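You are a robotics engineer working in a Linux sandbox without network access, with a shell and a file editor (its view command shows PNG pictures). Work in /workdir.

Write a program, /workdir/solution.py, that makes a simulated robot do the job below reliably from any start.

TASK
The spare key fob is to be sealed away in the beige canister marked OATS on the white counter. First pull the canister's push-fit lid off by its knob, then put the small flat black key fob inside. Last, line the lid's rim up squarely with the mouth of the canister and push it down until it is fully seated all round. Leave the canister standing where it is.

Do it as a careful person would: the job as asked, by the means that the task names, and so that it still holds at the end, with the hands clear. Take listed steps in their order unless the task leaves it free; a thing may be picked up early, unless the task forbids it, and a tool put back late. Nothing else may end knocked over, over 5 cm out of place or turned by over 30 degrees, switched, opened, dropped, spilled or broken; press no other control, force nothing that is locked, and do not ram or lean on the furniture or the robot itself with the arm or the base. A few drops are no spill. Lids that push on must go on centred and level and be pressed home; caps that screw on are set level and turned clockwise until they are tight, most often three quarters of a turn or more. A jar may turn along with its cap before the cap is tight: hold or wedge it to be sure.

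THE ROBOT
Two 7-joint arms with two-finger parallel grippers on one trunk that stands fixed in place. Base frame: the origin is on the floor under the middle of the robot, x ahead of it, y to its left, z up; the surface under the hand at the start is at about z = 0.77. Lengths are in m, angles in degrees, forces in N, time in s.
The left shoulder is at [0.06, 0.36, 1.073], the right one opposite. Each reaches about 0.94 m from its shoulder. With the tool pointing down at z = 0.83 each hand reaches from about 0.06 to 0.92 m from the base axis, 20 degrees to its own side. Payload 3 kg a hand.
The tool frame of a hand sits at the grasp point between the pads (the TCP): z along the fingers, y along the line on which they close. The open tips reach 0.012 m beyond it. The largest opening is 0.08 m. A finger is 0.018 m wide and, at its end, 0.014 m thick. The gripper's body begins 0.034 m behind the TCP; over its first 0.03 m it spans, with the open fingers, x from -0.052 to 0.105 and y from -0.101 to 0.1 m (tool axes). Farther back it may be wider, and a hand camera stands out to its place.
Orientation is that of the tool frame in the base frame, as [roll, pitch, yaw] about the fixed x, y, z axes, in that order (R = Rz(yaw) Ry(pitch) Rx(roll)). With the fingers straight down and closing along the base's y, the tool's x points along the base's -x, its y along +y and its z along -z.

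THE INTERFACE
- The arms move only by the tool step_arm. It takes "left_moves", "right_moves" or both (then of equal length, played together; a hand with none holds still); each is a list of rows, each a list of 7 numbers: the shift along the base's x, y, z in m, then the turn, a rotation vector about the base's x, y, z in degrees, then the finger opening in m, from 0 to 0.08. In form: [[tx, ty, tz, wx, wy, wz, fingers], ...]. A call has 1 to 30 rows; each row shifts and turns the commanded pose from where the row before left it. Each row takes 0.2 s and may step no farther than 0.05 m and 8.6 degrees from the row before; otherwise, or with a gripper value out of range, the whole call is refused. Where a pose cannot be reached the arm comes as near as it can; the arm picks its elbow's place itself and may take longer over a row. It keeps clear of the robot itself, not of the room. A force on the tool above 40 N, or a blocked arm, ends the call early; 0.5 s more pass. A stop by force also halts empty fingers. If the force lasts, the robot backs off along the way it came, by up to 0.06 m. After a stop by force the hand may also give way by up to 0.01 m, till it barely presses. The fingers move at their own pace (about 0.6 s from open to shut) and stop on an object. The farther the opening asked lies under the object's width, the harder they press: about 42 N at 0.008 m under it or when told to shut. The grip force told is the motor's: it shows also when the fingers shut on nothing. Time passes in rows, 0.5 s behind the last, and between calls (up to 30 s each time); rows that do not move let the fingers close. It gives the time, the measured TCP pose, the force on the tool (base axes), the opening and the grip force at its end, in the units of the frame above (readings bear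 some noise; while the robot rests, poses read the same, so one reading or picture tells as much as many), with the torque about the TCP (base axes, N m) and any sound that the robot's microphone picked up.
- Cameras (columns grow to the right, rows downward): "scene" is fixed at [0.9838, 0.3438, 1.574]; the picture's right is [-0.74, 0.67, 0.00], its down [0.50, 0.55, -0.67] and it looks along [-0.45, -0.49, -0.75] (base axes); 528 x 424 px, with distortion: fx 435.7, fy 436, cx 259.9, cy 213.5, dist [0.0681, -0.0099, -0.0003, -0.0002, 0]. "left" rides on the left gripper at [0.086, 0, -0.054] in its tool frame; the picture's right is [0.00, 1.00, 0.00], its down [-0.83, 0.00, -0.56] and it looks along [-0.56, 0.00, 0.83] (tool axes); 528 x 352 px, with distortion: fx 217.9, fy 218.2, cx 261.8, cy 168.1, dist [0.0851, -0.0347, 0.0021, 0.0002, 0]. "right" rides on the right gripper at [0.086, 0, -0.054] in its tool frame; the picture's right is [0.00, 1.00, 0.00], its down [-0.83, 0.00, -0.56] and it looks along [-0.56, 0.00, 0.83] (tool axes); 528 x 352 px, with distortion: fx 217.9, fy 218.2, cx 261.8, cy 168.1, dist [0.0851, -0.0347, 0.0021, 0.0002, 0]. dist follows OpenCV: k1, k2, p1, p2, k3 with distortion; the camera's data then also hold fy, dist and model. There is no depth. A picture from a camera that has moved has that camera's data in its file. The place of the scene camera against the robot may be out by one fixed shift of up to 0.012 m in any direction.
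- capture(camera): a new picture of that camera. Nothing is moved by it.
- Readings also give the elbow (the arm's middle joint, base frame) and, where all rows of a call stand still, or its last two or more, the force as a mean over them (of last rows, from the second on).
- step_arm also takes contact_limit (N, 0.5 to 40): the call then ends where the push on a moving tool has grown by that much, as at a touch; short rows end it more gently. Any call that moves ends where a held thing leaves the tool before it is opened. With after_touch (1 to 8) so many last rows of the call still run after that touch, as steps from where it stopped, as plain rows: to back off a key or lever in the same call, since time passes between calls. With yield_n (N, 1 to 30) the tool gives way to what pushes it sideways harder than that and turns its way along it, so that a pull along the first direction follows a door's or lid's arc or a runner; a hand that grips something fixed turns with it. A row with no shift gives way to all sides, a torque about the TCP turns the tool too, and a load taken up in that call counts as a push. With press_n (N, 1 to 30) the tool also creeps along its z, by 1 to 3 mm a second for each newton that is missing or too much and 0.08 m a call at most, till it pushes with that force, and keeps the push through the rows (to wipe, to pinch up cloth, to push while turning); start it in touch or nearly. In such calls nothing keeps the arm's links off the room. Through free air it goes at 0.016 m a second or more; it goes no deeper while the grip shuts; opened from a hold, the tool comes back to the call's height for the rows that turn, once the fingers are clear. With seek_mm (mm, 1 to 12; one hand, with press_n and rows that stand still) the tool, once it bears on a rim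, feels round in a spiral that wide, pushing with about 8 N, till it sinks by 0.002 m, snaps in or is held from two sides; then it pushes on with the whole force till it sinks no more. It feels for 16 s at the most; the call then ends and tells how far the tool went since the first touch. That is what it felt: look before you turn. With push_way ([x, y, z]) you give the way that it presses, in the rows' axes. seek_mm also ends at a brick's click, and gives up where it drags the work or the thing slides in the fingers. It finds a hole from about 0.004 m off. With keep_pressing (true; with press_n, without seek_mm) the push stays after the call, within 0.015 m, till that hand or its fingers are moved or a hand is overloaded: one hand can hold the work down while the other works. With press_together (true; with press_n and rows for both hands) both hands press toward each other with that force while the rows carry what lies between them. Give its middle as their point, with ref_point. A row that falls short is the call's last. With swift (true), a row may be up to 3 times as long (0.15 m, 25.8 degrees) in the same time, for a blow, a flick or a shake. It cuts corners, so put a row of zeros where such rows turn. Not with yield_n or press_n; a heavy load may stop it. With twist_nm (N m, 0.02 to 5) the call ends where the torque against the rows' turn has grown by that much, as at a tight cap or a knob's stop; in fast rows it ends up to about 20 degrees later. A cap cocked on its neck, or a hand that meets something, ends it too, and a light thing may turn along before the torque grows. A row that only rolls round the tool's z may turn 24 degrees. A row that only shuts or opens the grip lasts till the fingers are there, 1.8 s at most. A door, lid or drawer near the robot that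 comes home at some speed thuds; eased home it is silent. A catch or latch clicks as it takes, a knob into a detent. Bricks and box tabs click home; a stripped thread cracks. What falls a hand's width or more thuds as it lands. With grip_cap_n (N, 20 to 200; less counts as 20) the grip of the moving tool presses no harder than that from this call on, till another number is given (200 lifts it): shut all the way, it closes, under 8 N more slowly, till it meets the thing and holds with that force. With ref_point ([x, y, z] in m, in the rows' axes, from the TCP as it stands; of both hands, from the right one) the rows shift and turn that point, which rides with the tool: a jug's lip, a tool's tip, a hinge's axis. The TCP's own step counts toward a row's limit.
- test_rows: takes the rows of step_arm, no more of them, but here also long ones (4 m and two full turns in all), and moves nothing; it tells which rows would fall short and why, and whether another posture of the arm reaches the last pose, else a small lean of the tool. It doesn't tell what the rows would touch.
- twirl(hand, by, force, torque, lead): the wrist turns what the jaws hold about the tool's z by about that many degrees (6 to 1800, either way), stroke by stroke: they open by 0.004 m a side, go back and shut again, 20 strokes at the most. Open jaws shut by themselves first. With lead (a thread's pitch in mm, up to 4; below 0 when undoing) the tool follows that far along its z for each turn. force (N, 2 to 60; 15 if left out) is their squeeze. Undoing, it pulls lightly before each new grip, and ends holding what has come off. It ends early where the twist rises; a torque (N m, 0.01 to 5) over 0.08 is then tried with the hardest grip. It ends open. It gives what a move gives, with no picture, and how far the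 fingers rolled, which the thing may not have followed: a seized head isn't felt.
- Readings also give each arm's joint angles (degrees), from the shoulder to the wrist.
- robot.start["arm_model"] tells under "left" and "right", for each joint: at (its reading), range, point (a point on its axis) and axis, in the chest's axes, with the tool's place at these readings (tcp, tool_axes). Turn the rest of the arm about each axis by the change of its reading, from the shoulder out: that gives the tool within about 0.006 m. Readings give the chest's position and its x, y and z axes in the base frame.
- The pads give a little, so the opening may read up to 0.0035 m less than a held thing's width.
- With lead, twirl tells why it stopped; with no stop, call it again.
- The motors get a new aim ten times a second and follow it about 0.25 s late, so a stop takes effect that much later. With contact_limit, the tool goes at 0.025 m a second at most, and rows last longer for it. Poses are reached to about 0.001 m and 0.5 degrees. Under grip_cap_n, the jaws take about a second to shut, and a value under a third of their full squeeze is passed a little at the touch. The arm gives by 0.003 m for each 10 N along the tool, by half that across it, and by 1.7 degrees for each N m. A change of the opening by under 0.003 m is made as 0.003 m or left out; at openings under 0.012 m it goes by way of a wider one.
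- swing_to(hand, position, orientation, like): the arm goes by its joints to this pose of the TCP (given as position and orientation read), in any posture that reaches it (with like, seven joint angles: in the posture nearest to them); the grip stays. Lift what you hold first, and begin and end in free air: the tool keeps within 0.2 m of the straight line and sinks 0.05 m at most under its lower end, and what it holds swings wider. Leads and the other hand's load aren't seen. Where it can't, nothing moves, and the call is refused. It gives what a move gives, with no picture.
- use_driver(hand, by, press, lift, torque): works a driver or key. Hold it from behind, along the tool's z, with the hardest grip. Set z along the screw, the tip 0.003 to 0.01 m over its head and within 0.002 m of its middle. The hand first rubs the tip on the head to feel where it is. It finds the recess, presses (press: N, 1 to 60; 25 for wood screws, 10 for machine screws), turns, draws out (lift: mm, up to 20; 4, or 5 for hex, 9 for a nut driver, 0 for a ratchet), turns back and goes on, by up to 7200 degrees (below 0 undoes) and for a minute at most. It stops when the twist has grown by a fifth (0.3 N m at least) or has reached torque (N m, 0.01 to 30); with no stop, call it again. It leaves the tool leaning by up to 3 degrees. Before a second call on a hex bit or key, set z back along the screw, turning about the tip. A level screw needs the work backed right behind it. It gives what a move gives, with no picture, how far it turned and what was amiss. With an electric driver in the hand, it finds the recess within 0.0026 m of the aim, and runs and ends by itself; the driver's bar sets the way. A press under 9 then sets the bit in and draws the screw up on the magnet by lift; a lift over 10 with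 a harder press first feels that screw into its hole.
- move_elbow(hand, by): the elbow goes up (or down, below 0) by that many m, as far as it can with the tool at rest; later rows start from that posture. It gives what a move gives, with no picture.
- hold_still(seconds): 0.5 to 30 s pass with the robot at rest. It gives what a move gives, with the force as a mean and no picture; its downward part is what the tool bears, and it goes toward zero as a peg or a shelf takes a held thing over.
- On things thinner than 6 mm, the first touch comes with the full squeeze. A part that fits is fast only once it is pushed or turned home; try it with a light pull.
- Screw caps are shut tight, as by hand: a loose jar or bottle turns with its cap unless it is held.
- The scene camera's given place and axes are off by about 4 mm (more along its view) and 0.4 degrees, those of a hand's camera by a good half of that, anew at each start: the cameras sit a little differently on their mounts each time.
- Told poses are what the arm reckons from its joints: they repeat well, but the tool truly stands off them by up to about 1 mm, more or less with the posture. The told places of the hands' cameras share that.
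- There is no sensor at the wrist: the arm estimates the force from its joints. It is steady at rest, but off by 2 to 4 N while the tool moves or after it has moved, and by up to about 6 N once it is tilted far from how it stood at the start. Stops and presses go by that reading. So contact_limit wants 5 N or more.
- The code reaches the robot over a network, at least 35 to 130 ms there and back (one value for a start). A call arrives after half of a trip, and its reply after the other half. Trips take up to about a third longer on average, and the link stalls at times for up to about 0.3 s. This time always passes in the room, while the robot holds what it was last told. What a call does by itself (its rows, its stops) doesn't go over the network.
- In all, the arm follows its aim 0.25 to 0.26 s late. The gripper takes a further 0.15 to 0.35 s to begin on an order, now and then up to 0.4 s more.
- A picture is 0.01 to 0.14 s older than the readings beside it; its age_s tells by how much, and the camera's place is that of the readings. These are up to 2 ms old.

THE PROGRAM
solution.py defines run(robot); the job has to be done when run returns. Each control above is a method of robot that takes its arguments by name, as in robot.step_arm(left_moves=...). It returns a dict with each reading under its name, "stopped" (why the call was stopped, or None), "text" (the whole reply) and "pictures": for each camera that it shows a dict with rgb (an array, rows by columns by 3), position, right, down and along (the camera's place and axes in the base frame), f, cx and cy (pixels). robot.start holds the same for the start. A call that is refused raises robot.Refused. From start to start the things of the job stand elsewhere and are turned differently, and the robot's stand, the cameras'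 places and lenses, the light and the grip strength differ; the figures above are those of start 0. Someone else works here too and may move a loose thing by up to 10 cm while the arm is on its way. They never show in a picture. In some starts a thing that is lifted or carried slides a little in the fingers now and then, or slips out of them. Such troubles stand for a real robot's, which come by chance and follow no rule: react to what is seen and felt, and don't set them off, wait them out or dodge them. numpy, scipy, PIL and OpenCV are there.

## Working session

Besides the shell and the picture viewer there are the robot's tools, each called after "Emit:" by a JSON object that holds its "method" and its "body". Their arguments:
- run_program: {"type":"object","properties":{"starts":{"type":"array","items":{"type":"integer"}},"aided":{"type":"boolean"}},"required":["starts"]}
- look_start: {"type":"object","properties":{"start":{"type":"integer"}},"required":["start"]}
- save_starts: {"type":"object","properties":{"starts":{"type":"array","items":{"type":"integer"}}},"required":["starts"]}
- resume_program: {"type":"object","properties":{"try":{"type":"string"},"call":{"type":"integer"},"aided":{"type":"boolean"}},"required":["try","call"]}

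Start 0 reads:
time_s: 0.0
left_position: [0.6223, 0.2587, 1.1244]
left_orientation: [-180.0, 0.0, -180.0]
left_wrist_force: [0.0, 0.0, 0.0]
left_wrist_torque: [0.0, 0.0, 0.0]
left_width: 0.08
left_grip_force: 0.1
left_joint angles: [6.4, 2.1, 3.9, 107.9, -0.1, 69.9, 10.4]
left_elbow: [0.153, 0.344, 1.3859]
right_position: [0.5677, -0.3464, 1.1651]
right_orientation: [180.0, 0.0, 179.9]
right_wrist_force: [0.0, 0.0, 0.0]
right_wrist_torque: [0.0, 0.0, 0.0]
right_width: 0.08
right_grip_force: 0.0
right_joint angles: [2.8, -9.7, -1.2, 115.7, -0.2, 74.0, 1.7]
right_elbow: [0.0881, -0.3599, 1.398]
chest position: [0.0001, -0.0001, 1.073]
chest axes: [[1.0, 0.0, 0.0], [0.0, 1.0, 0.0], [0.0, 0.0, 1.0]]
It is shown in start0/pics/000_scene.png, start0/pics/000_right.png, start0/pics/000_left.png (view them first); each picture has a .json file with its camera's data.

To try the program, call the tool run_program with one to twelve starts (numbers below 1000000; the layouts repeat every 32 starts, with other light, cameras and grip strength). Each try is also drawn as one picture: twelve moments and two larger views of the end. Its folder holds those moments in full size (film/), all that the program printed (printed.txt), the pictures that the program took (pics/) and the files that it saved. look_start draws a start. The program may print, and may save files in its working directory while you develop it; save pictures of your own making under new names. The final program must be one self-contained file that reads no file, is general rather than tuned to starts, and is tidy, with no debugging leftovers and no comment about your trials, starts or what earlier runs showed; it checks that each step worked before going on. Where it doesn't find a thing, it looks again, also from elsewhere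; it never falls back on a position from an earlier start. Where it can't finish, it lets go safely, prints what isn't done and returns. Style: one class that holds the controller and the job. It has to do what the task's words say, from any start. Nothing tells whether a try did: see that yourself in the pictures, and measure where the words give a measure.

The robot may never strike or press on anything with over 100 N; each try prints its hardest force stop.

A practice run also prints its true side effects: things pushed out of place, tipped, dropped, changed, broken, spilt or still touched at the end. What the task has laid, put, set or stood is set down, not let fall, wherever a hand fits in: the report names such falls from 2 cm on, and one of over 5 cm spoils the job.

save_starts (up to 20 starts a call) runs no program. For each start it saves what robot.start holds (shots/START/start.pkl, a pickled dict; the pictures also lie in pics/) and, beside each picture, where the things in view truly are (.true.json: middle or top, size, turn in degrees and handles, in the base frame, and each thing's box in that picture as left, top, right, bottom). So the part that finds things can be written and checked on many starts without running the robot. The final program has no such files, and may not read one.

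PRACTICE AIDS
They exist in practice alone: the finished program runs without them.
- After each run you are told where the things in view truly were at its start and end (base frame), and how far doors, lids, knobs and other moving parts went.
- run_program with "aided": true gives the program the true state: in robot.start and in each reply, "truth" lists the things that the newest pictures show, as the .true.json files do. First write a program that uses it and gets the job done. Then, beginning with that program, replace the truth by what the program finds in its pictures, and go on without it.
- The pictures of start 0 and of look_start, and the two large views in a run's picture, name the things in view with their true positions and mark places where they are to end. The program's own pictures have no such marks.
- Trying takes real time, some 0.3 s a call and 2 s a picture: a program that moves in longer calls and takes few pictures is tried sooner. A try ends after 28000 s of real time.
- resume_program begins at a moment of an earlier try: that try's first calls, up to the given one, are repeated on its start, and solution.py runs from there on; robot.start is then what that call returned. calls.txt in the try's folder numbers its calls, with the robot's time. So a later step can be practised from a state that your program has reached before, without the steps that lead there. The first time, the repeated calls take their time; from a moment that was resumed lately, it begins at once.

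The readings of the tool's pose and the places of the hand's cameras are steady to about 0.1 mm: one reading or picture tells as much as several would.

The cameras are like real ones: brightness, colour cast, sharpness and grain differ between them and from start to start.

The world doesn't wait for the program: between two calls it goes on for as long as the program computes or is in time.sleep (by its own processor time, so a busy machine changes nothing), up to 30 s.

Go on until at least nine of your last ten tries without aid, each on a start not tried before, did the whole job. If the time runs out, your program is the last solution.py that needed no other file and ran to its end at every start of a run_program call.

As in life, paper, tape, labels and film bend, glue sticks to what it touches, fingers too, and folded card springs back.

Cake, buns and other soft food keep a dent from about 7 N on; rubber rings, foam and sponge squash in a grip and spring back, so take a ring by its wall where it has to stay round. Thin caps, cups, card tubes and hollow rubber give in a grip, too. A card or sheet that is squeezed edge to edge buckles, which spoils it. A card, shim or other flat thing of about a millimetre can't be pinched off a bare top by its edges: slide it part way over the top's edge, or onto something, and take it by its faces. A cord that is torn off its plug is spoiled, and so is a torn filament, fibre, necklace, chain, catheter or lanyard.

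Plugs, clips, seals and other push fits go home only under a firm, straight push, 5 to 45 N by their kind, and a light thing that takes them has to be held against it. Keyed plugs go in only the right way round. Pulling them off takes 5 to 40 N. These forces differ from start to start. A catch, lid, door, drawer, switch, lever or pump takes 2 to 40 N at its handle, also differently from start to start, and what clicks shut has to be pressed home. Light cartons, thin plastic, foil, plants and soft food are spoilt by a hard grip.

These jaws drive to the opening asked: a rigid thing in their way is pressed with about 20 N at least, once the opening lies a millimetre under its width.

```bash
cd /workdir; ls -laR . | head -50; cat start0/pics/*.json; nproc; python3 -c "import cv2, scipy, numpy; print(cv2.__version__, scipy.__version__, numpy.__version__)"
```

```text
.:
total 16
drwxr-xr-x  4 agent agent 4096 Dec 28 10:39 .
drwxr-xr-x 22 root  root  4096 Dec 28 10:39 ..
drwxr-xr-x  2 agent agent 4096 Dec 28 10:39 pics
drwxr-xr-x  3 agent agent 4096 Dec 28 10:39 start0

./pics:
total 8
drwxr-xr-x 2 agent agent 4096 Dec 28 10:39 .
drwxr-xr-x 4 agent agent 4096 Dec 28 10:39 ..

./start0:
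total 12
drwxr-xr-x 3 agent agent 4096 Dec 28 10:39 .
drwxr-xr-x 4 agent agent 4096 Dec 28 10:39 ..
drwxr-xr-x 2 agent agent 4096 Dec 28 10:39 pics

./start0/pics:
total 936
drwxr-xr-x 2 agent agent   4096 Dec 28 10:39 .
drwxr-xr-x 3 agent agent   4096 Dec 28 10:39 ..
-rw-r--r-- 1 agent agent    275 Jan  1  1970 000_left.json
-rw-r--r-- 1 agent agent 275020 Jan  1  1970 000_left.png
-rw-r--r-- 1 agent agent    274 Jan  1  1970 000_right.json
-rw-r--r-- 1 agent agent 321595 Jan  1  1970 000_right.png
-rw-r--r-- 1 agent agent    276 Jan  1  1970 000_scene.json
-rw-r--r-- 1 agent agent 332847 Jan  1  1970 000_scene.png
{"position": [0.5365, 0.2596, 1.1786], "right": [-0.0007, 1.0, -0.0013], "down": [0.8267, 0.0013, 0.5627], "along": [0.5627, -0.0007, -0.8267], "f": 217.9, "cx": 261.8, "cy": 168.1, "fy": 218.2, "dist": [0.0851, -0.0347, 0.0021, 0.0002, 0], "model": "radial", "age_s": 0.053}{"position": [0.4821, -0.3466, 1.22], "right": [0.0009, 1.0, -0.0004], "down": [0.8271, -0.0006, 0.5619], "along": [0.5619, -0.0008, -0.8271], "f": 217.9, "cx": 261.8, "cy": 168.1, "fy": 218.2, "dist": [0.0851, -0.0347, 0.0021, 0.0002, 0], "model": "radial", "age_s": 0.024}{"position": [0.9838, 0.3438, 1.574], "right": [-0.7418, 0.6706, 0.0], "down": [0.5002, 0.5533, -0.666], "along": [-0.4467, -0.4941, -0.7459], "f": 435.7, "cx": 259.9, "cy": 213.5, "fy": 436.0, "dist": [0.0681, -0.0099, -0.0003, -0.0002, 0], "model": "radial", "age_s": 0.078}2
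4.12.0 1.16.1 2.3.5
```

View /workdir/start0/pics/000_scene.png

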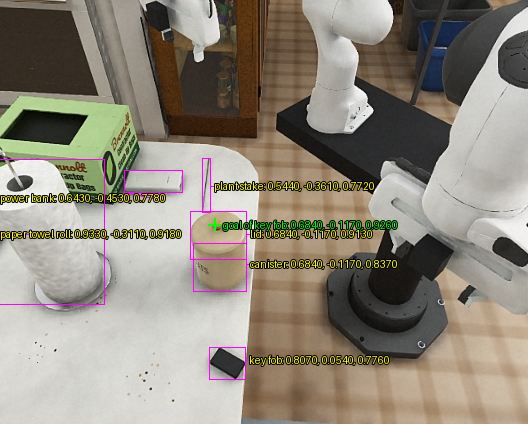

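View /workdir/start0/pics/000_left.png

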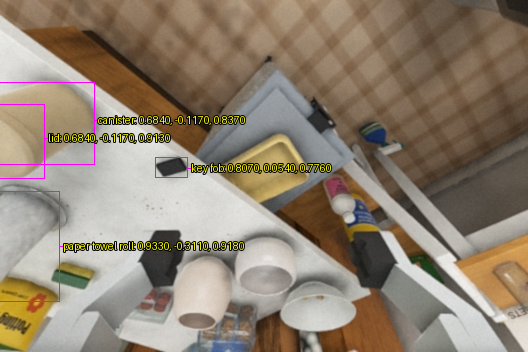

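View /workdir/start0/pics/000_right.png

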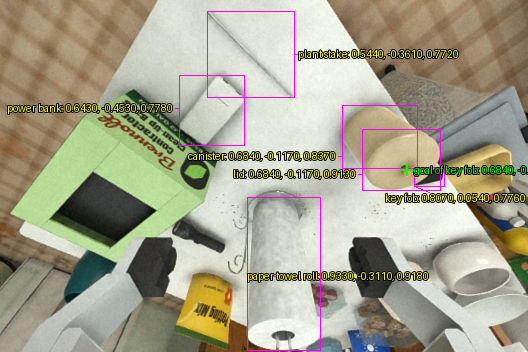

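Emit:
{"method": "save_starts", "body": {"starts": [0,1,2,3,4,5,6,7,8,9,10,11,12,13,14,15,16,17,18,19]}}

```text
shots/0: start.pkl, pics/000_scene.true.json, pics/000_right.true.json, pics/000_left.true.json
shots/1: start.pkl, pics/000_scene.true.json, pics/000_right.true.json, pics/000_left.true.json
shots/2: start.pkl, pics/000_scene.true.json, pics/000_right.true.json, pics/000_left.true.json
shots/3: start.pkl, pics/000_scene.true.json, pics/000_right.true.json, pics/000_left.true.json
shots/4: start.pkl, pics/000_scene.true.json, pics/000_right.true.json, pics/000_left.true.json
shots/5: start.pkl, pics/000_scene.true.json, pics/000_right.true.json, pics/000_left.true.json
shots/6: start.pkl, pics/000_scene.true.json, pics/000_right.true.json, pics/000_left.true.json
shots/7: start.pkl, pics/000_scene.true.json, pics/000_right.true.json, pics/000_left.true.json
shots/8: start.pkl, pics/000_scene.true.json, pics/000_right.true.json, pics/000_left.true.json
shots/9: start.pkl, pics/000_scene.true.json, pics/000_right.true.json, pics/000_left.true.json
shots/10: start.pkl, pics/000_scene.true.json, pics/000_right.true.json, pics/000_left.true.json
shots/11: start.pkl, pics/000_scene.true.json, pics/000_right.true.json, pics/000_left.true.json
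shots/12: start.pkl, pics/000_scene.true.json, pics/000_right.true.json, pics/000_left.true.json
shots/13: start.pkl, pics/000_scene.true.json, pics/000_right.true.json, pics/000_left.true.json
shots/14: start.pkl, pics/000_scene.true.json, pics/000_right.true.json, pics/000_left.true.json
shots/15: start.pkl, pics/000_scene.true.json, pics/000_right.true.json, pics/000_left.true.json
shots/16: start.pkl, pics/000_scene.true.json, pics/000_right.true.json, pics/000_left.true.json
shots/17: start.pkl, pics/000_scene.true.json, pics/000_right.true.json, pics/000_left.true.json
shots/18: start.pkl, pics/000_scene.true.json, pics/000_right.true.json, pics/000_left.true.json
shots/19: start.pkl, pics/000_scene.true.json, pics/000_right.true.json, pics/000_left.true.json
```

```bash
cd /workdir; ls -R shots/0; cat shots/0/pics/*.true.json; python3 -c "
import pickle
s=pickle.load(open('shots/0/start.pkl','rb'))
for k,v in s.items():
    if k=='pictures':
        for c,p in v.items(): print(c,{a:(b.shape if a=='rgb' else b) for a,b in p.items()})
    else: print(k,v)
"
```

```text
shots/0:
pics
start.pkl

shots/0/pics:
000_left.json
000_left.png
000_left.true.json
000_right.json
000_right.png
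000_right.true.json
000_scene.json
000_scene.png
000_scene.true.json
{"time_s": 0.0, "things": [{"name": "canister", "centre": [0.684, -0.117, 0.837], "size": [0.106, 0.106, 0.135], "yaw": 92.0, "tilt": 0, "foot_top_z": [0.77, 0.905], "box": [-18, 82, 94, 164]}, {"name": "key fob", "centre": [0.807, 0.054, 0.776], "size": [0.06, 0.035, 0.012], "yaw": 108.0, "tilt": 0, "foot_top_z": [0.77, 0.782], "box": [155, 157, 187, 177]}, {"name": "lid", "centre": [0.684, -0.117, 0.913], "size": [0.112, 0.112, 0.044], "yaw": 92.0, "tilt": 0, "foot_top_z": [0.891, 0.935], "handles": [[0.684, -0.117, 0.93]], "box": [-18, 104, 44, 178]}, {"name": "plant stake", "centre": [0.544, -0.361, 0.772], "size": [0.2, 0.004, 0.004], "yaw": -132.0, "tilt": 0, "foot_top_z": [0.77, 0.774]}, {"name": "power bank", "centre": [0.643, -0.453, 0.778], "size": [0.068, 0.14, 0.016], "yaw": -133.0, "tilt": 0, "foot_top_z": [0.77, 0.786]}, {"name": "paper towel roll", "centre": [0.933, -0.311, 0.918], "size": [0.124, 0.124, 0.28], "yaw": -135.0, "tilt": 0, "foot_top_z": [0.778, 1.058], "box": [-18, 191, 59, 301]}]}{"time_s": 0.0, "things": [{"name": "canister", "centre": [0.684, -0.117, 0.837], "size": [0.106, 0.106, 0.135], "yaw": 92.0, "tilt": 0, "foot_top_z": [0.77, 0.905], "box": [342, 105, 417, 168]}, {"name": "key fob", "centre": [0.807, 0.054, 0.776], "size": [0.06, 0.035, 0.012], "yaw": 108.0, "tilt": 0, "foot_top_z": [0.77, 0.782], "box": [414, 167, 444, 186]}, {"name": "lid", "centre": [0.684, -0.117, 0.913], "size": [0.112, 0.112, 0.044], "yaw": 92.0, "tilt": 0, "foot_top_z": [0.891, 0.935], "handles": [[0.684, -0.117, 0.93]], "box": [362, 129, 440, 190]}, {"name": "plant stake", "centre": [0.544, -0.361, 0.772], "size": [0.2, 0.004, 0.004], "yaw": -132.0, "tilt": 0, "foot_top_z": [0.77, 0.774], "box":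 [207, 11, 294, 97]}, {"name": "power bank", "centre": [0.643, -0.453, 0.778], "size": [0.068, 0.14, 0.016], "yaw": -133.0, "tilt": 0, "foot_top_z": [0.77, 0.786], "box": [179, 75, 244, 145]}, {"name": "paper towel roll", "centre": [0.933, -0.311, 0.918], "size": [0.124, 0.124, 0.28], "yaw": -135.0, "tilt": 0, "foot_top_z": [0.778, 1.058], "box": [247, 197, 320, 350]}]}{"time_s": 0.0, "things": [{"name": "canister", "centre": [0.684, -0.117, 0.837], "size": [0.106, 0.106, 0.135], "yaw": 92.0, "tilt": 0, "foot_top_z": [0.77, 0.905], "box": [193, 243, 246, 291]}, {"name": "key fob", "centre": [0.807, 0.054, 0.776], "size": [0.06, 0.035, 0.012], "yaw": 108.0, "tilt": 0, "foot_top_z": [0.77, 0.782], "box": [209, 347, 245, 379]}, {"name": "lid", "centre": [0.684, -0.117, 0.913], "size": [0.112, 0.112, 0.044], "yaw": 92.0, "tilt": 0, "foot_top_z": [0.891, 0.935], "handles": [[0.684, -0.117, 0.93]], "box": [190, 211, 246, 259]}, {"name": "plant stake", "centre": [0.544, -0.361, 0.772], "size": [0.2, 0.004, 0.004], "yaw": -132.0, "tilt": 0, "foot_top_z": [0.77, 0.774], "box": [202, 158, 210, 212]}, {"name": "power bank", "centre": [0.643, -0.453, 0.778], "size": [0.068, 0.14, 0.016], "yaw": -133.0, "tilt": 0, "foot_top_z": [0.77, 0.786], "box": [124, 170, 182, 192]}, {"name": "paper towel roll", "centre": [0.933, -0.311, 0.918], "size": [0.124, 0.124, 0.28], "yaw": -135.0, "tilt": 0, "foot_top_z": [0.778, 1.058], "box": [-11, 159, 104, 304]}]}stopped None
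text time_s: 0.0
left_position: [0.6223, 0.2587, 1.1244]
left_orientation: [-180.0, 0.0, -180.0]
left_wrist_force: [0.0, 0.0, 0.0]
left_wrist_torque: [0.0, 0.0, 0.0]
left_width: 0.08
left_grip_force: 0.1
left_joint angles: [6.4, 2.1, 3.9, 107.9, -0.1, 69.9, 10.4]
left_elbow: [0.153, 0.344, 1.3859]
right_position: [0.5677, -0.3464, 1.1651]
right_orientation: [180.0, 0.0, 179.9]
right_wrist_force: [0.0, 0.0, 0.0]
right_wrist_torque: [0.0, 0.0, 0.0]
right_width: 0.08
right_grip_force: 0.0
right_joint angles: [2.8, -9.7, -1.2, 115.7, -0.2, 74.0, 1.7]
right_elbow: [0.0881, -0.3599, 1.398]
chest position: [0.0001, -0.0001, 1.073]
chest axes: [[1.0, 0.0, 0.0], [0.0, 1.0, 0.0], [0.0, 0.0, 1.0]]
time_s 0.0
left_position [0.6223, 0.2587, 1.1244]
left_orientation [-180.0, 0.0, -180.0]
left_wrist_force [0.0, 0.0, 0.0]
left_wrist_torque [0.0, 0.0, 0.0]
left_width 0.08
left_grip_force 0.1
left_joint angles [6.4, 2.1, 3.9, 107.9, -0.1, 69.9, 10.4]
left_elbow [0.153, 0.344, 1.3859]
right_position [0.5677, -0.3464, 1.1651]
right_orientation [180.0, 0.0, 179.9]
right_wrist_force [0.0, 0.0, 0.0]
right_wrist_torque [0.0, 0.0, 0.0]
right_width 0.08
right_grip_force 0.0
right_joint angles [2.8, -9.7, -1.2, 115.7, -0.2, 74.0, 1.7]
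right_elbow [0.0881, -0.3599, 1.398]
chest position [0.0001, -0.0001, 1.073]
chest axes [[1.0, 0.0, 0.0], [0.0, 1.0, 0.0], [0.0, 0.0, 1.0]]
scene {'position': array([0.9838, 0.3438, 1.574 ]), 'right': array([-0.7418,  0.6706,  0.    ]), 'down': array([ 0.5002,  0.5533, -0.666 ]), 'along': array([-0.4467, -0.4941, -0.7459]), 'f': 435.7, 'cx': 259.9, 'cy': 213.5, 'fy': 436.0, 'dist': array([ 0.0681, -0.0099, -0.0003, -0.0002,  0.    ]), 'model': 'radial', 'age_s': 0.078, 'rgb': (424, 528, 3)}
right {'position': array([ 0.4821, -0.3466,  1.22  ]), 'right': array([ 9.e-04,  1.e+00, -4.e-04]), 'down': array([ 8.271e-01, -6.000e-04,  5.619e-01]), 'along': array([ 5.619e-01, -8.000e-04, -8.271e-01]), 'f': 217.9, 'cx': 261.8, 'cy': 168.1, 'fy': 218.2, 'dist': array([ 0.0851, -0.0347,  0.0021,  0.0002,  0.    ]), 'model': 'radial', 'age_s': 0.024, 'rgb': (352, 528, 3)}
left {'position': array([0.5365, 0.2596, 1.1786]), 'right': array([-7.0e-04,  1.0e+00, -1.3e-03]), 'down': array([0.8267, 0.0013, 0.5627]), 'along': array([ 5.627e-01, -7.000e-04, -8.267e-01]), 'f': 217.9, 'cx': 261.8, 'cy': 168.1, 'fy': 218.2, 'dist': array([ 0.0851, -0.0347,  0.0021,  0.0002,  0.    ]), 'model': 'radial', 'age_s': 0.053, 'rgb': (352, 528, 3)}
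arm_model {'left': {'at': [6.37, 2.15, 3.9, 107.94, -0.14, 69.86, 10.35], 'range': [[-164.0, 164.0], [-99.0, 99.0], [-164.0, 164.0], [6.0, 174.0], [-164.0, 164.0], [-33.0, 179.0], [-209.0, 119.0]], 'point': [[0.06, 0.36, 0.0], [0.06, 0.36, 0.0], [0.0718, 0.3587, 0.3158], [0.1529, 0.344, 0.3127], [0.5356, 0.2745, 0.2583], [0.5356, 0.2745, 0.2583], [0.6223, 0.2587, 0.1514]], 'axis': [[0.0, 0.0, -1.0], [0.111, 0.9938, 0.0], [-0.0373, 0.0042, -0.9993], [0.1783, 0.984, -0.0025], [-0.924, 0.1683, 0.3434], [0.1791, 0.9838, -0.0002], [-0.0008, 0.0004, 1.0]], 'slides': [False, False, False, False, False, False, False], 'tcp': [0.6224, 0.2587, 0.0514], 'tool_axes': [[-1.0, -0.0006, -0.0008], [-0.0006, 1.0, -0.0004], [0.0008, -0.0004, -1.0]]}, 'right': {'at': [2.78, -9.73, -1.17, 115.7, -0.18, 74.03, 1.74], 'range': [[-164.0, 164.0], [-99.0, 99.0], [-164.0, 164.0], [6.0, 174.0], [-164.0, 164.0], [-33.0, 179.0], [-209.0, 119.0]], 'point': [[0.06, -0.36, 0.0], [0.06, -0.36, 0.0], [0.0066, -0.3626, 0.3115], [0.0879, -0.3603, 0.3254], [0.4796, -0.3491, 0.2991], [0.4796, -0.3491, 0.2991], [0.5676, -0.3464, 0.1921]], 'axis': [[0.0, 0.0, 1.0], [-0.0485, 0.9988, 0.0], [-0.1689, -0.0082, 0.9856], [-0.0285, 0.9996, 0.0034], [0.961, 0.0283, -0.2751], [-0.0293, 0.9996, 0.0004], [0.0, 0.0004, -1.0]], 'slides': [False, False, False, False, False, False, False], 'tcp': [0.5676, -0.3464, 0.0921], 'tool_axes': [[-1.0, 0.001, 0.0], [0.001, 1.0, 0.0004], [0.0, 0.0004, -1.0]]}}
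```

```bash
cd /workdir; mkdir -p dev; cat > dev/summ.py <<'E'
import pickle, json, glob, sys, numpy as np, cv2, os
ids=sorted(int(os.path.basename(p)) for p in glob.glob('shots/*'))
for i in ids:
    s=pickle.load(open(f'shots/{i}/start.pkl','rb'))
    th={}
    for c in ['scene','left','right']:
        for t in json.load(open(f'shots/{i}/pics/000_{c}.true.json'))['things']:
            th.setdefault(t['name'],dict(t,cams=''))
            if 'box' in t: th[t['name']]['cams']+=c[0]
    print(i,'L',s['left_position'],'R',s['right_position'],'scene',s['pictures']['scene']['position'], s['pictures']['scene']['f'],s['pictures']['left']['f'], s['chest position'])
    for n,t in th.items(): print('    ',n,t['centre'],t['size'],t['yaw'],t['foot_top_z'],t.get('handles',''),t['cams'])
E
python3 dev/summ.py
cat > dev/mont.py <<'E'
import pickle, sys, numpy as np, cv2
ids=[int(a) for a in sys.argv[2:]]
rows=[]
for i in ids:
    s=pickle.load(open(f'shots/{i}/start.pkl','rb'))
    ims=[]
    for c in ['scene','left','right']:
        im=s['pictures'][c]['rgb'][:,:,::-1].copy()
        im=cv2.copyMakeBorder(im,0,424-im.shape[0],0,0,cv2.BORDER_CONSTANT)
        cv2.putText(im,f'{i} {c}',(5,20),0,0.7,(0,0,255),2)
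        ims.append(im)
    rows.append(np.hstack(ims))
cv2.imwrite(sys.argv[1],np.vstack(rows))
E
python3 dev/mont.py dev/m0.png 0 1 2 3;python3 dev/mont.py dev/m1.png 4 5 6 7;python3 dev/mont.py dev/m2.png 8 9 10 11;python3 dev/mont.py dev/m3.png 12 13 14 15;python3 dev/mont.py dev/m4.png 16 17 18 19
```

```text
0 L [0.6223, 0.2587, 1.1244] R [0.5677, -0.3464, 1.1651] scene [0.9838 0.3438 1.574 ] 435.7 217.9 [0.0001, -0.0001, 1.073]
     canister [0.684, -0.117, 0.837] [0.106, 0.106, 0.135] 92.0 [0.77, 0.905]  slr
     key fob [0.807, 0.054, 0.776] [0.06, 0.035, 0.012] 108.0 [0.77, 0.782]  slr
     lid [0.684, -0.117, 0.913] [0.112, 0.112, 0.044] 92.0 [0.891, 0.935] [[0.684, -0.117, 0.93]] slr
     plant stake [0.544, -0.361, 0.772] [0.2, 0.004, 0.004] -132.0 [0.77, 0.774]  sr
     power bank [0.643, -0.453, 0.778] [0.068, 0.14, 0.016] -133.0 [0.77, 0.786]  sr
     paper towel roll [0.933, -0.311, 0.918] [0.124, 0.124, 0.28] -135.0 [0.778, 1.058]  slr
1 L [0.5992, 0.1366, 1.1344] R [0.5282, -0.3267, 1.2052] scene [ 0.9733 -0.3661  1.5564] 567.8 217.9 [-0.0001, -0.0002, 1.0728]
     canister [0.581, -0.134, 0.837] [0.106, 0.106, 0.135] -123.0 [0.77, 0.905]  slr
     key fob [0.657, 0.025, 0.776] [0.06, 0.035, 0.012] 152.0 [0.77, 0.782]  slr
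     lid [0.581, -0.134, 0.913] [0.112, 0.112, 0.044] -123.0 [0.891, 0.935] [[0.581, -0.134, 0.93]] slr
     power bank [0.573, -0.382, 0.778] [0.068, 0.14, 0.016] -133.0 [0.77, 0.786]  slr
     plant stake [0.474, -0.29, 0.772] [0.2, 0.004, 0.004] -132.0 [0.77, 0.774]  slr
     paper towel roll [0.863, -0.24, 0.918] [0.124, 0.124, 0.28] -135.0 [0.778, 1.058]  lr
2 L [0.5807, 0.3398, 1.2144] R [0.5858, -0.1861, 1.2171] scene [1.0264 0.4305 1.5578] 453.5 217.9 [-0.0003, 0.0004, 1.0729]
     canister [0.746, -0.002, 0.837] [0.106, 0.106, 0.135] -24.0 [0.77, 0.905]  slr
     key fob [0.802, 0.118, 0.776] [0.06, 0.035, 0.012] -45.0 [0.77, 0.782]  slr
     lid [0.746, -0.002, 0.913] [0.112, 0.112, 0.044] -24.0 [0.891, 0.935] [[0.746, -0.002, 0.93]] slr
3 L [0.541, 0.0947, 1.1946] R [0.5526, -0.2988, 1.2137] scene [ 0.987  -0.3757  1.5411] 567.8 217.9 [0.0001, -0.0002, 1.0731]
     canister [0.595, -0.124, 0.837] [0.106, 0.106, 0.135] 167.0 [0.77, 0.905]  slr
     key fob [0.672, 0.045, 0.776] [0.06, 0.035, 0.012] 32.0 [0.77, 0.782]  slr
     lid [0.595, -0.124, 0.913] [0.112, 0.112, 0.044] 167.0 [0.891, 0.935] [[0.595, -0.124, 0.93]] slr
     paper towel roll [0.863, -0.24, 0.918] [0.124, 0.124, 0.28] -135.0 [0.778, 1.058]  lr
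     power bank [0.573, -0.382, 0.778] [0.068, 0.14, 0.016] -133.0 [0.77, 0.786]  slr
     plant stake [0.474, -0.29, 0.772] [0.2, 0.004, 0.004] -132.0 [0.77, 0.774]  slr
4 L [0.504, 0.1156, 1.1939] R [0.5697, -0.3524, 1.196] scene [0.9015 0.3217 1.5896] 438.4 217.9 [0.0, 0.0001, 1.0729]
     canister [0.651, -0.197, 0.837] [0.106, 0.106, 0.135] -166.0 [0.77, 0.905]  slr
     key fob [0.743, 0.025, 0.776] [0.06, 0.035, 0.012] -13.0 [0.77, 0.782]  slr
     lid [0.651, -0.197, 0.913] [0.112, 0.112, 0.044] -166.0 [0.891, 0.935] [[0.651, -0.197, 0.93]] slr
     power bank [0.608, -0.417, 0.778] [0.068, 0.14, 0.016] -133.0 [0.77, 0.786]  slr
     plant stake [0.509, -0.325, 0.772] [0.2, 0.004, 0.004] -132.0 [0.77, 0.774]  slr
     paper towel roll [0.898, -0.276, 0.918] [0.124, 0.124, 0.28] -135.0 [0.778, 1.058]  slr
5 L [0.5864, 0.0789, 1.2003] R [0.4738, -0.287, 1.1739] scene [ 1.1159 -0.2983  1.4061] 493.9 217.9 [0.0001, -0.0002, 1.073]
     canister [0.546, -0.181, 0.837] [0.106, 0.106, 0.135] 129.0 [0.77, 0.905]  slr
     key fob [0.697, 0.01, 0.776] [0.06, 0.035, 0.012] -111.0 [0.77, 0.782]  slr
     lid [0.546, -0.181, 0.913] [0.112, 0.112, 0.044] 129.0 [0.891, 0.935] [[0.546, -0.181, 0.93]] slr
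     plant stake [0.509, -0.325, 0.772] [0.2, 0.004, 0.004] -132.0 [0.77, 0.774]  slr
     power bank [0.608, -0.417, 0.778] [0.068, 0.14, 0.016] -133.0 [0.77, 0.786]  slr
6 L [0.5398, 0.1306, 1.1991] R [0.5141, -0.377, 1.1995] scene [0.9706 0.4458 1.4622] 412.9 217.9 [-0.0001, 0.0, 1.0731]
     canister [0.654, -0.179, 0.837] [0.106, 0.106, 0.135] 42.0 [0.77, 0.905]  slr
     key fob [0.758, 0.058, 0.776] [0.06, 0.035, 0.012] 84.0 [0.77, 0.782]  slr
     lid [0.654, -0.179, 0.913] [0.112, 0.112, 0.044] 42.0 [0.891, 0.935] [[0.654, -0.179, 0.93]] slr
     plant stake [0.544, -0.29, 0.772] [0.2, 0.004, 0.004] -132.0 [0.77, 0.774]  lr
     power bank [0.643, -0.382, 0.778] [0.068, 0.14, 0.016] -133.0 [0.77, 0.786]  slr
7 L [0.5286, 0.1895, 1.1489] R [0.4903, -0.225, 1.1809] scene [0.8513 0.5045 1.5068] 457.0 217.9 [0.0001, 0.0001, 1.0729]
     canister [0.656, -0.134, 0.837] [0.106, 0.106, 0.135] -58.0 [0.77, 0.905]  slr
     key fob [0.813, 0.048, 0.776] [0.06, 0.035, 0.012] 162.0 [0.77, 0.782]  slr
     lid [0.656, -0.134, 0.913] [0.112, 0.112, 0.044] -58.0 [0.891, 0.935] [[0.656, -0.134, 0.93]] slr
     plant stake [0.509, -0.254, 0.772] [0.2, 0.004, 0.004] -132.0 [0.77, 0.774]  slr
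     power bank [0.608, -0.346, 0.778] [0.068, 0.14, 0.016] -133.0 [0.77, 0.786]  slr
8 L [0.5332, 0.2542, 1.2185] R [0.5913, -0.2064, 1.1764] scene [1.1132 0.5561 1.3816] 420.6 217.9 [-0.0001, -0.0, 1.0729]
     canister [0.704, -0.082, 0.837] [0.106, 0.106, 0.135] -124.0 [0.77, 0.905]  slr
     key fob [0.86, 0.16, 0.776] [0.06, 0.035, 0.012] -70.0 [0.77, 0.782]  slr
     lid [0.704, -0.082, 0.913] [0.112, 0.112, 0.044] -124.0 [0.891, 0.935] [[0.704, -0.082, 0.93]] slr
     plant stake [0.545, -0.29, 0.772] [0.2, 0.004, 0.004] -132.0 [0.77, 0.774]  lr
     paper towel roll [0.933, -0.24, 0.918] [0.124, 0.124, 0.28] -135.0 [0.778, 1.058]  slr
     power bank [0.644, -0.382, 0.778] [0.068, 0.14, 0.016] -133.0 [0.77, 0.786]  slr
9 L [0.5629, 0.1263, 1.1853] R [0.564, -0.3137, 1.1493] scene [0.996  0.3065 1.4901] 459.1 217.9 [-0.0, -0.0002, 1.073]
     canister [0.664, -0.121, 0.837] [0.106, 0.106, 0.135] -5.0 [0.77, 0.905]  slr
     key fob [0.737, 0.024, 0.776] [0.06, 0.035, 0.012] 155.0 [0.77, 0.782]  slr
     lid [0.664, -0.121, 0.913] [0.112, 0.112, 0.044] -5.0 [0.891, 0.935] [[0.664, -0.121, 0.93]] slr
     plant stake [0.544, -0.29, 0.772] [0.2, 0.004, 0.004] -132.0 [0.77, 0.774]  slr
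     power bank [0.643, -0.382, 0.778] [0.068, 0.14, 0.016] -133.0 [0.77, 0.786]  slr
     paper towel roll [0.933, -0.24, 0.918] [0.124, 0.124, 0.28] -135.0 [0.778, 1.058]  slr
10 L [0.4925, 0.2092, 1.1457] R [0.5655, -0.3316, 1.2028] scene [ 1.1591 -0.0036  1.5203] 527.6 217.9 [0.0001, 0.0, 1.0729]
     canister [0.717, -0.092, 0.837] [0.106, 0.106, 0.135] 48.0 [0.77, 0.905]  slr
     key fob [0.711, 0.052, 0.776] [0.06, 0.035, 0.012] -3.0 [0.77, 0.782]  slr
     lid [0.717, -0.092, 0.913] [0.112, 0.112, 0.044] 48.0 [0.891, 0.935] [[0.717, -0.092, 0.93]] slr
     paper towel roll [0.863, -0.24, 0.918] [0.124, 0.124, 0.28] -135.0 [0.778, 1.058]  slr
     power bank [0.573, -0.382, 0.778] [0.068, 0.14, 0.016] -133.0 [0.77, 0.786]  slr
     plant stake [0.474, -0.29, 0.772] [0.2, 0.004, 0.004] -132.0 [0.77, 0.774]  slr
11 L [0.5726, 0.1649, 1.1589] R [0.5407, -0.3611, 1.1196] scene [1.072  0.2232 1.4947] 542.2 217.9 [0.0, -0.0001, 1.073]
     canister [0.767, -0.188, 0.837] [0.106, 0.106, 0.135] -125.0 [0.77, 0.905]  slr
     key fob [0.724, -0.059, 0.776] [0.06, 0.035, 0.012] -90.0 [0.77, 0.782]  slr
     plant stake [0.544, -0.361, 0.772] [0.2, 0.004, 0.004] -132.0 [0.77, 0.774]  slr
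     lid [0.767, -0.188, 0.913] [0.112, 0.112, 0.044] -125.0 [0.891, 0.935] [[0.767, -0.188, 0.93]] slr
     power bank [0.643, -0.453, 0.778] [0.068, 0.14, 0.016] -133.0 [0.77, 0.786]  sr
     paper towel roll [0.933, -0.311, 0.918] [0.124, 0.124, 0.28] -135.0 [0.778, 1.058]  slr
12 L [0.5569, 0.1898, 1.2041] R [0.5935, -0.3397, 1.1421] scene [1.0617 0.0924 1.6067] 486.2 217.9 [0.0001, 0.0001, 1.073]
     canister [0.726, -0.165, 0.837] [0.106, 0.106, 0.135] 11.0 [0.77, 0.905]  slr
     key fob [0.791, -0.006, 0.776] [0.06, 0.035, 0.012] 45.0 [0.77, 0.782]  slr
     lid [0.726, -0.165, 0.913] [0.112, 0.112, 0.044] 11.0 [0.891, 0.935] [[0.726, -0.165, 0.93]] slr
     power bank [0.608, -0.417, 0.778] [0.068, 0.14, 0.016] -133.0 [0.77, 0.786]  slr
     plant stake [0.509, -0.325, 0.772] [0.2, 0.004, 0.004] -132.0 [0.77, 0.774]  slr
     paper towel roll [0.898, -0.276, 0.918] [0.124, 0.124, 0.28] -135.0 [0.778, 1.058]  slr
     paper towel stand [0.898, -0.276, 0.95] [0.156, 0.156, 0.36] -95.0 [0.77, 1.13]  slr
     trash bag box [0.739, -0.597, 0.842] [0.215, 0.285, 0.145] -139.0 [0.77, 0.915]  slr
     pack of folded trash bags [0.739, -0.597, 0.828] [0.2, 0.27, 0.108] -139.0 [0.774, 0.882]  r
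13 L [0.5108, 0.1211, 1.1373] R [0.4063, -0.3162, 1.2004] scene [ 0.8039 -0.4748  1.6459] 546.3 217.9 [-0.0001, 0.0001, 1.0731]
     canister [0.67, -0.157, 0.837] [0.106, 0.106, 0.135] 59.0 [0.77, 0.905]  slr
     key fob [0.785, -0.017, 0.776] [0.06, 0.035, 0.012] 158.0 [0.77, 0.782]  slr
     lid [0.67, -0.157, 0.913] [0.112, 0.112, 0.044] 59.0 [0.891, 0.935] [[0.67, -0.157, 0.93]] slr
     plant stake [0.509, -0.325, 0.772] [0.2, 0.004, 0.004] -132.0 [0.77, 0.774]  slr
14 L [0.5568, 0.2075, 1.1342] R [0.5323, -0.2558, 1.1995] scene [ 0.8518 -0.567   1.5293] 524.5 217.9 [-0.0001, -0.0001, 1.073]
     canister [0.795, -0.107, 0.837] [0.106, 0.106, 0.135] -178.0 [0.77, 0.905]  slr
     key fob [0.875, 0.124, 0.776] [0.06, 0.035, 0.012] 135.0 [0.77, 0.782]  slr
     lid [0.795, -0.107, 0.913] [0.112, 0.112, 0.044] -178.0 [0.891, 0.935] [[0.795, -0.107, 0.93]] slr
     plant stake [0.58, -0.325, 0.772] [0.2, 0.004, 0.004] -132.0 [0.77, 0.774]  slr
15 L [0.591, 0.1832, 1.1777] R [0.5888, -0.3082, 1.2161] scene [1.1047 0.0449 1.6031] 454.4 217.9 [0.0001, 0.0001, 1.073]
     canister [0.645, -0.158, 0.837] [0.106, 0.106, 0.135] 153.0 [0.77, 0.905]  slr
     key fob [0.8, 0.039, 0.776] [0.06, 0.035, 0.012] 120.0 [0.77, 0.782]  slr
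     lid [0.645, -0.158, 0.913] [0.112, 0.112, 0.044] 153.0 [0.891, 0.935] [[0.645, -0.158, 0.93]] slr
     plant stake [0.544, -0.361, 0.772] [0.2, 0.004, 0.004] -132.0 [0.77, 0.774]  slr
16 L [0.5376, 0.1477, 1.1387] R [0.6029, -0.3278, 1.1377] scene [0.9583 0.3076 1.5722] 478.7 217.9 [0.0001, 0.0001, 1.073]
     canister [0.737, -0.127, 0.837] [0.106, 0.106, 0.135] 1.0 [0.77, 0.905]  slr
     key fob [0.824, -0.012, 0.776] [0.06, 0.035, 0.012] 84.0 [0.77, 0.782]  sl
     lid [0.737, -0.127, 0.913] [0.112, 0.112, 0.044] 1.0 [0.891, 0.935] [[0.737, -0.127, 0.93]] slr
     plant stake [0.545, -0.361, 0.772] [0.2, 0.004, 0.004] -132.0 [0.77, 0.774]  slr
     power bank [0.644, -0.452, 0.778] [0.068, 0.14, 0.016] -133.0 [0.77, 0.786]  slr
     paper towel roll [0.933, -0.311, 0.918] [0.124, 0.124, 0.28] -135.0 [0.778, 1.058]  slr
     paper towel stand [0.933, -0.311, 0.95] [0.156, 0.156, 0.36] -95.0 [0.77, 1.13]  slr
17 L [0.6084, 0.2164, 1.1224] R [0.6556, -0.2283, 1.2202] scene [ 0.4375 -0.5721  1.455 ] 567.8 217.9 [-0.0, 0.0001, 1.0728]
     canister [0.63, -0.053, 0.837] [0.106, 0.106, 0.135] -116.0 [0.77, 0.905]  slr
     key fob [0.795, 0.17, 0.776] [0.06, 0.035, 0.012] 36.0 [0.77, 0.782]  slr
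     lid [0.63, -0.053, 0.913] [0.112, 0.112, 0.044] -116.0 [0.891, 0.935] [[0.63, -0.053, 0.93]] slr
     paper towel roll [0.863, -0.24, 0.918] [0.124, 0.124, 0.28] -135.0 [0.778, 1.058]  slr
     paper towel stand [0.863, -0.24, 0.95] [0.156, 0.156, 0.36] -95.0 [0.77, 1.13]  slr
18 L [0.639, 0.2775, 1.1953] R [0.5186, -0.1817, 1.2162] scene [ 1.2083 -0.0582  1.6096] 498.3 217.9 [-0.0001, 0.0, 1.073]
     canister [0.703, -0.083, 0.837] [0.106, 0.106, 0.135] 169.0 [0.77, 0.905]  slr
     key fob [0.899, 0.22, 0.776] [0.06, 0.035, 0.012] 57.0 [0.77, 0.782]  slr
     lid [0.703, -0.083, 0.913] [0.112, 0.112, 0.044] 169.0 [0.891, 0.935] [[0.703, -0.083, 0.93]] slr
19 L [0.5763, 0.1685, 1.2199] R [0.5829, -0.3048, 1.1944] scene [ 1.1308 -0.4866  1.4323] 490.8 217.9 [-0.0, -0.0, 1.073]
     canister [0.791, -0.097, 0.837] [0.106, 0.106, 0.135] -8.0 [0.77, 0.905]  slr
     key fob [0.878, 0.048, 0.776] [0.06, 0.035, 0.012] -147.0 [0.77, 0.782]  slr
     lid [0.791, -0.097, 0.913] [0.112, 0.112, 0.044] -8.0 [0.891, 0.935] [[0.791, -0.097, 0.93]] slr
     plant stake [0.544, -0.361, 0.772] [0.2, 0.004, 0.004] -132.0 [0.77, 0.774]  slr
     power bank [0.643, -0.453, 0.778] [0.068, 0.14, 0.016] -133.0 [0.77, 0.786]  slr
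     paper towel roll [0.933, -0.311, 0.918] [0.124, 0.124, 0.28] -135.0 [0.778, 1.058]  slr
```

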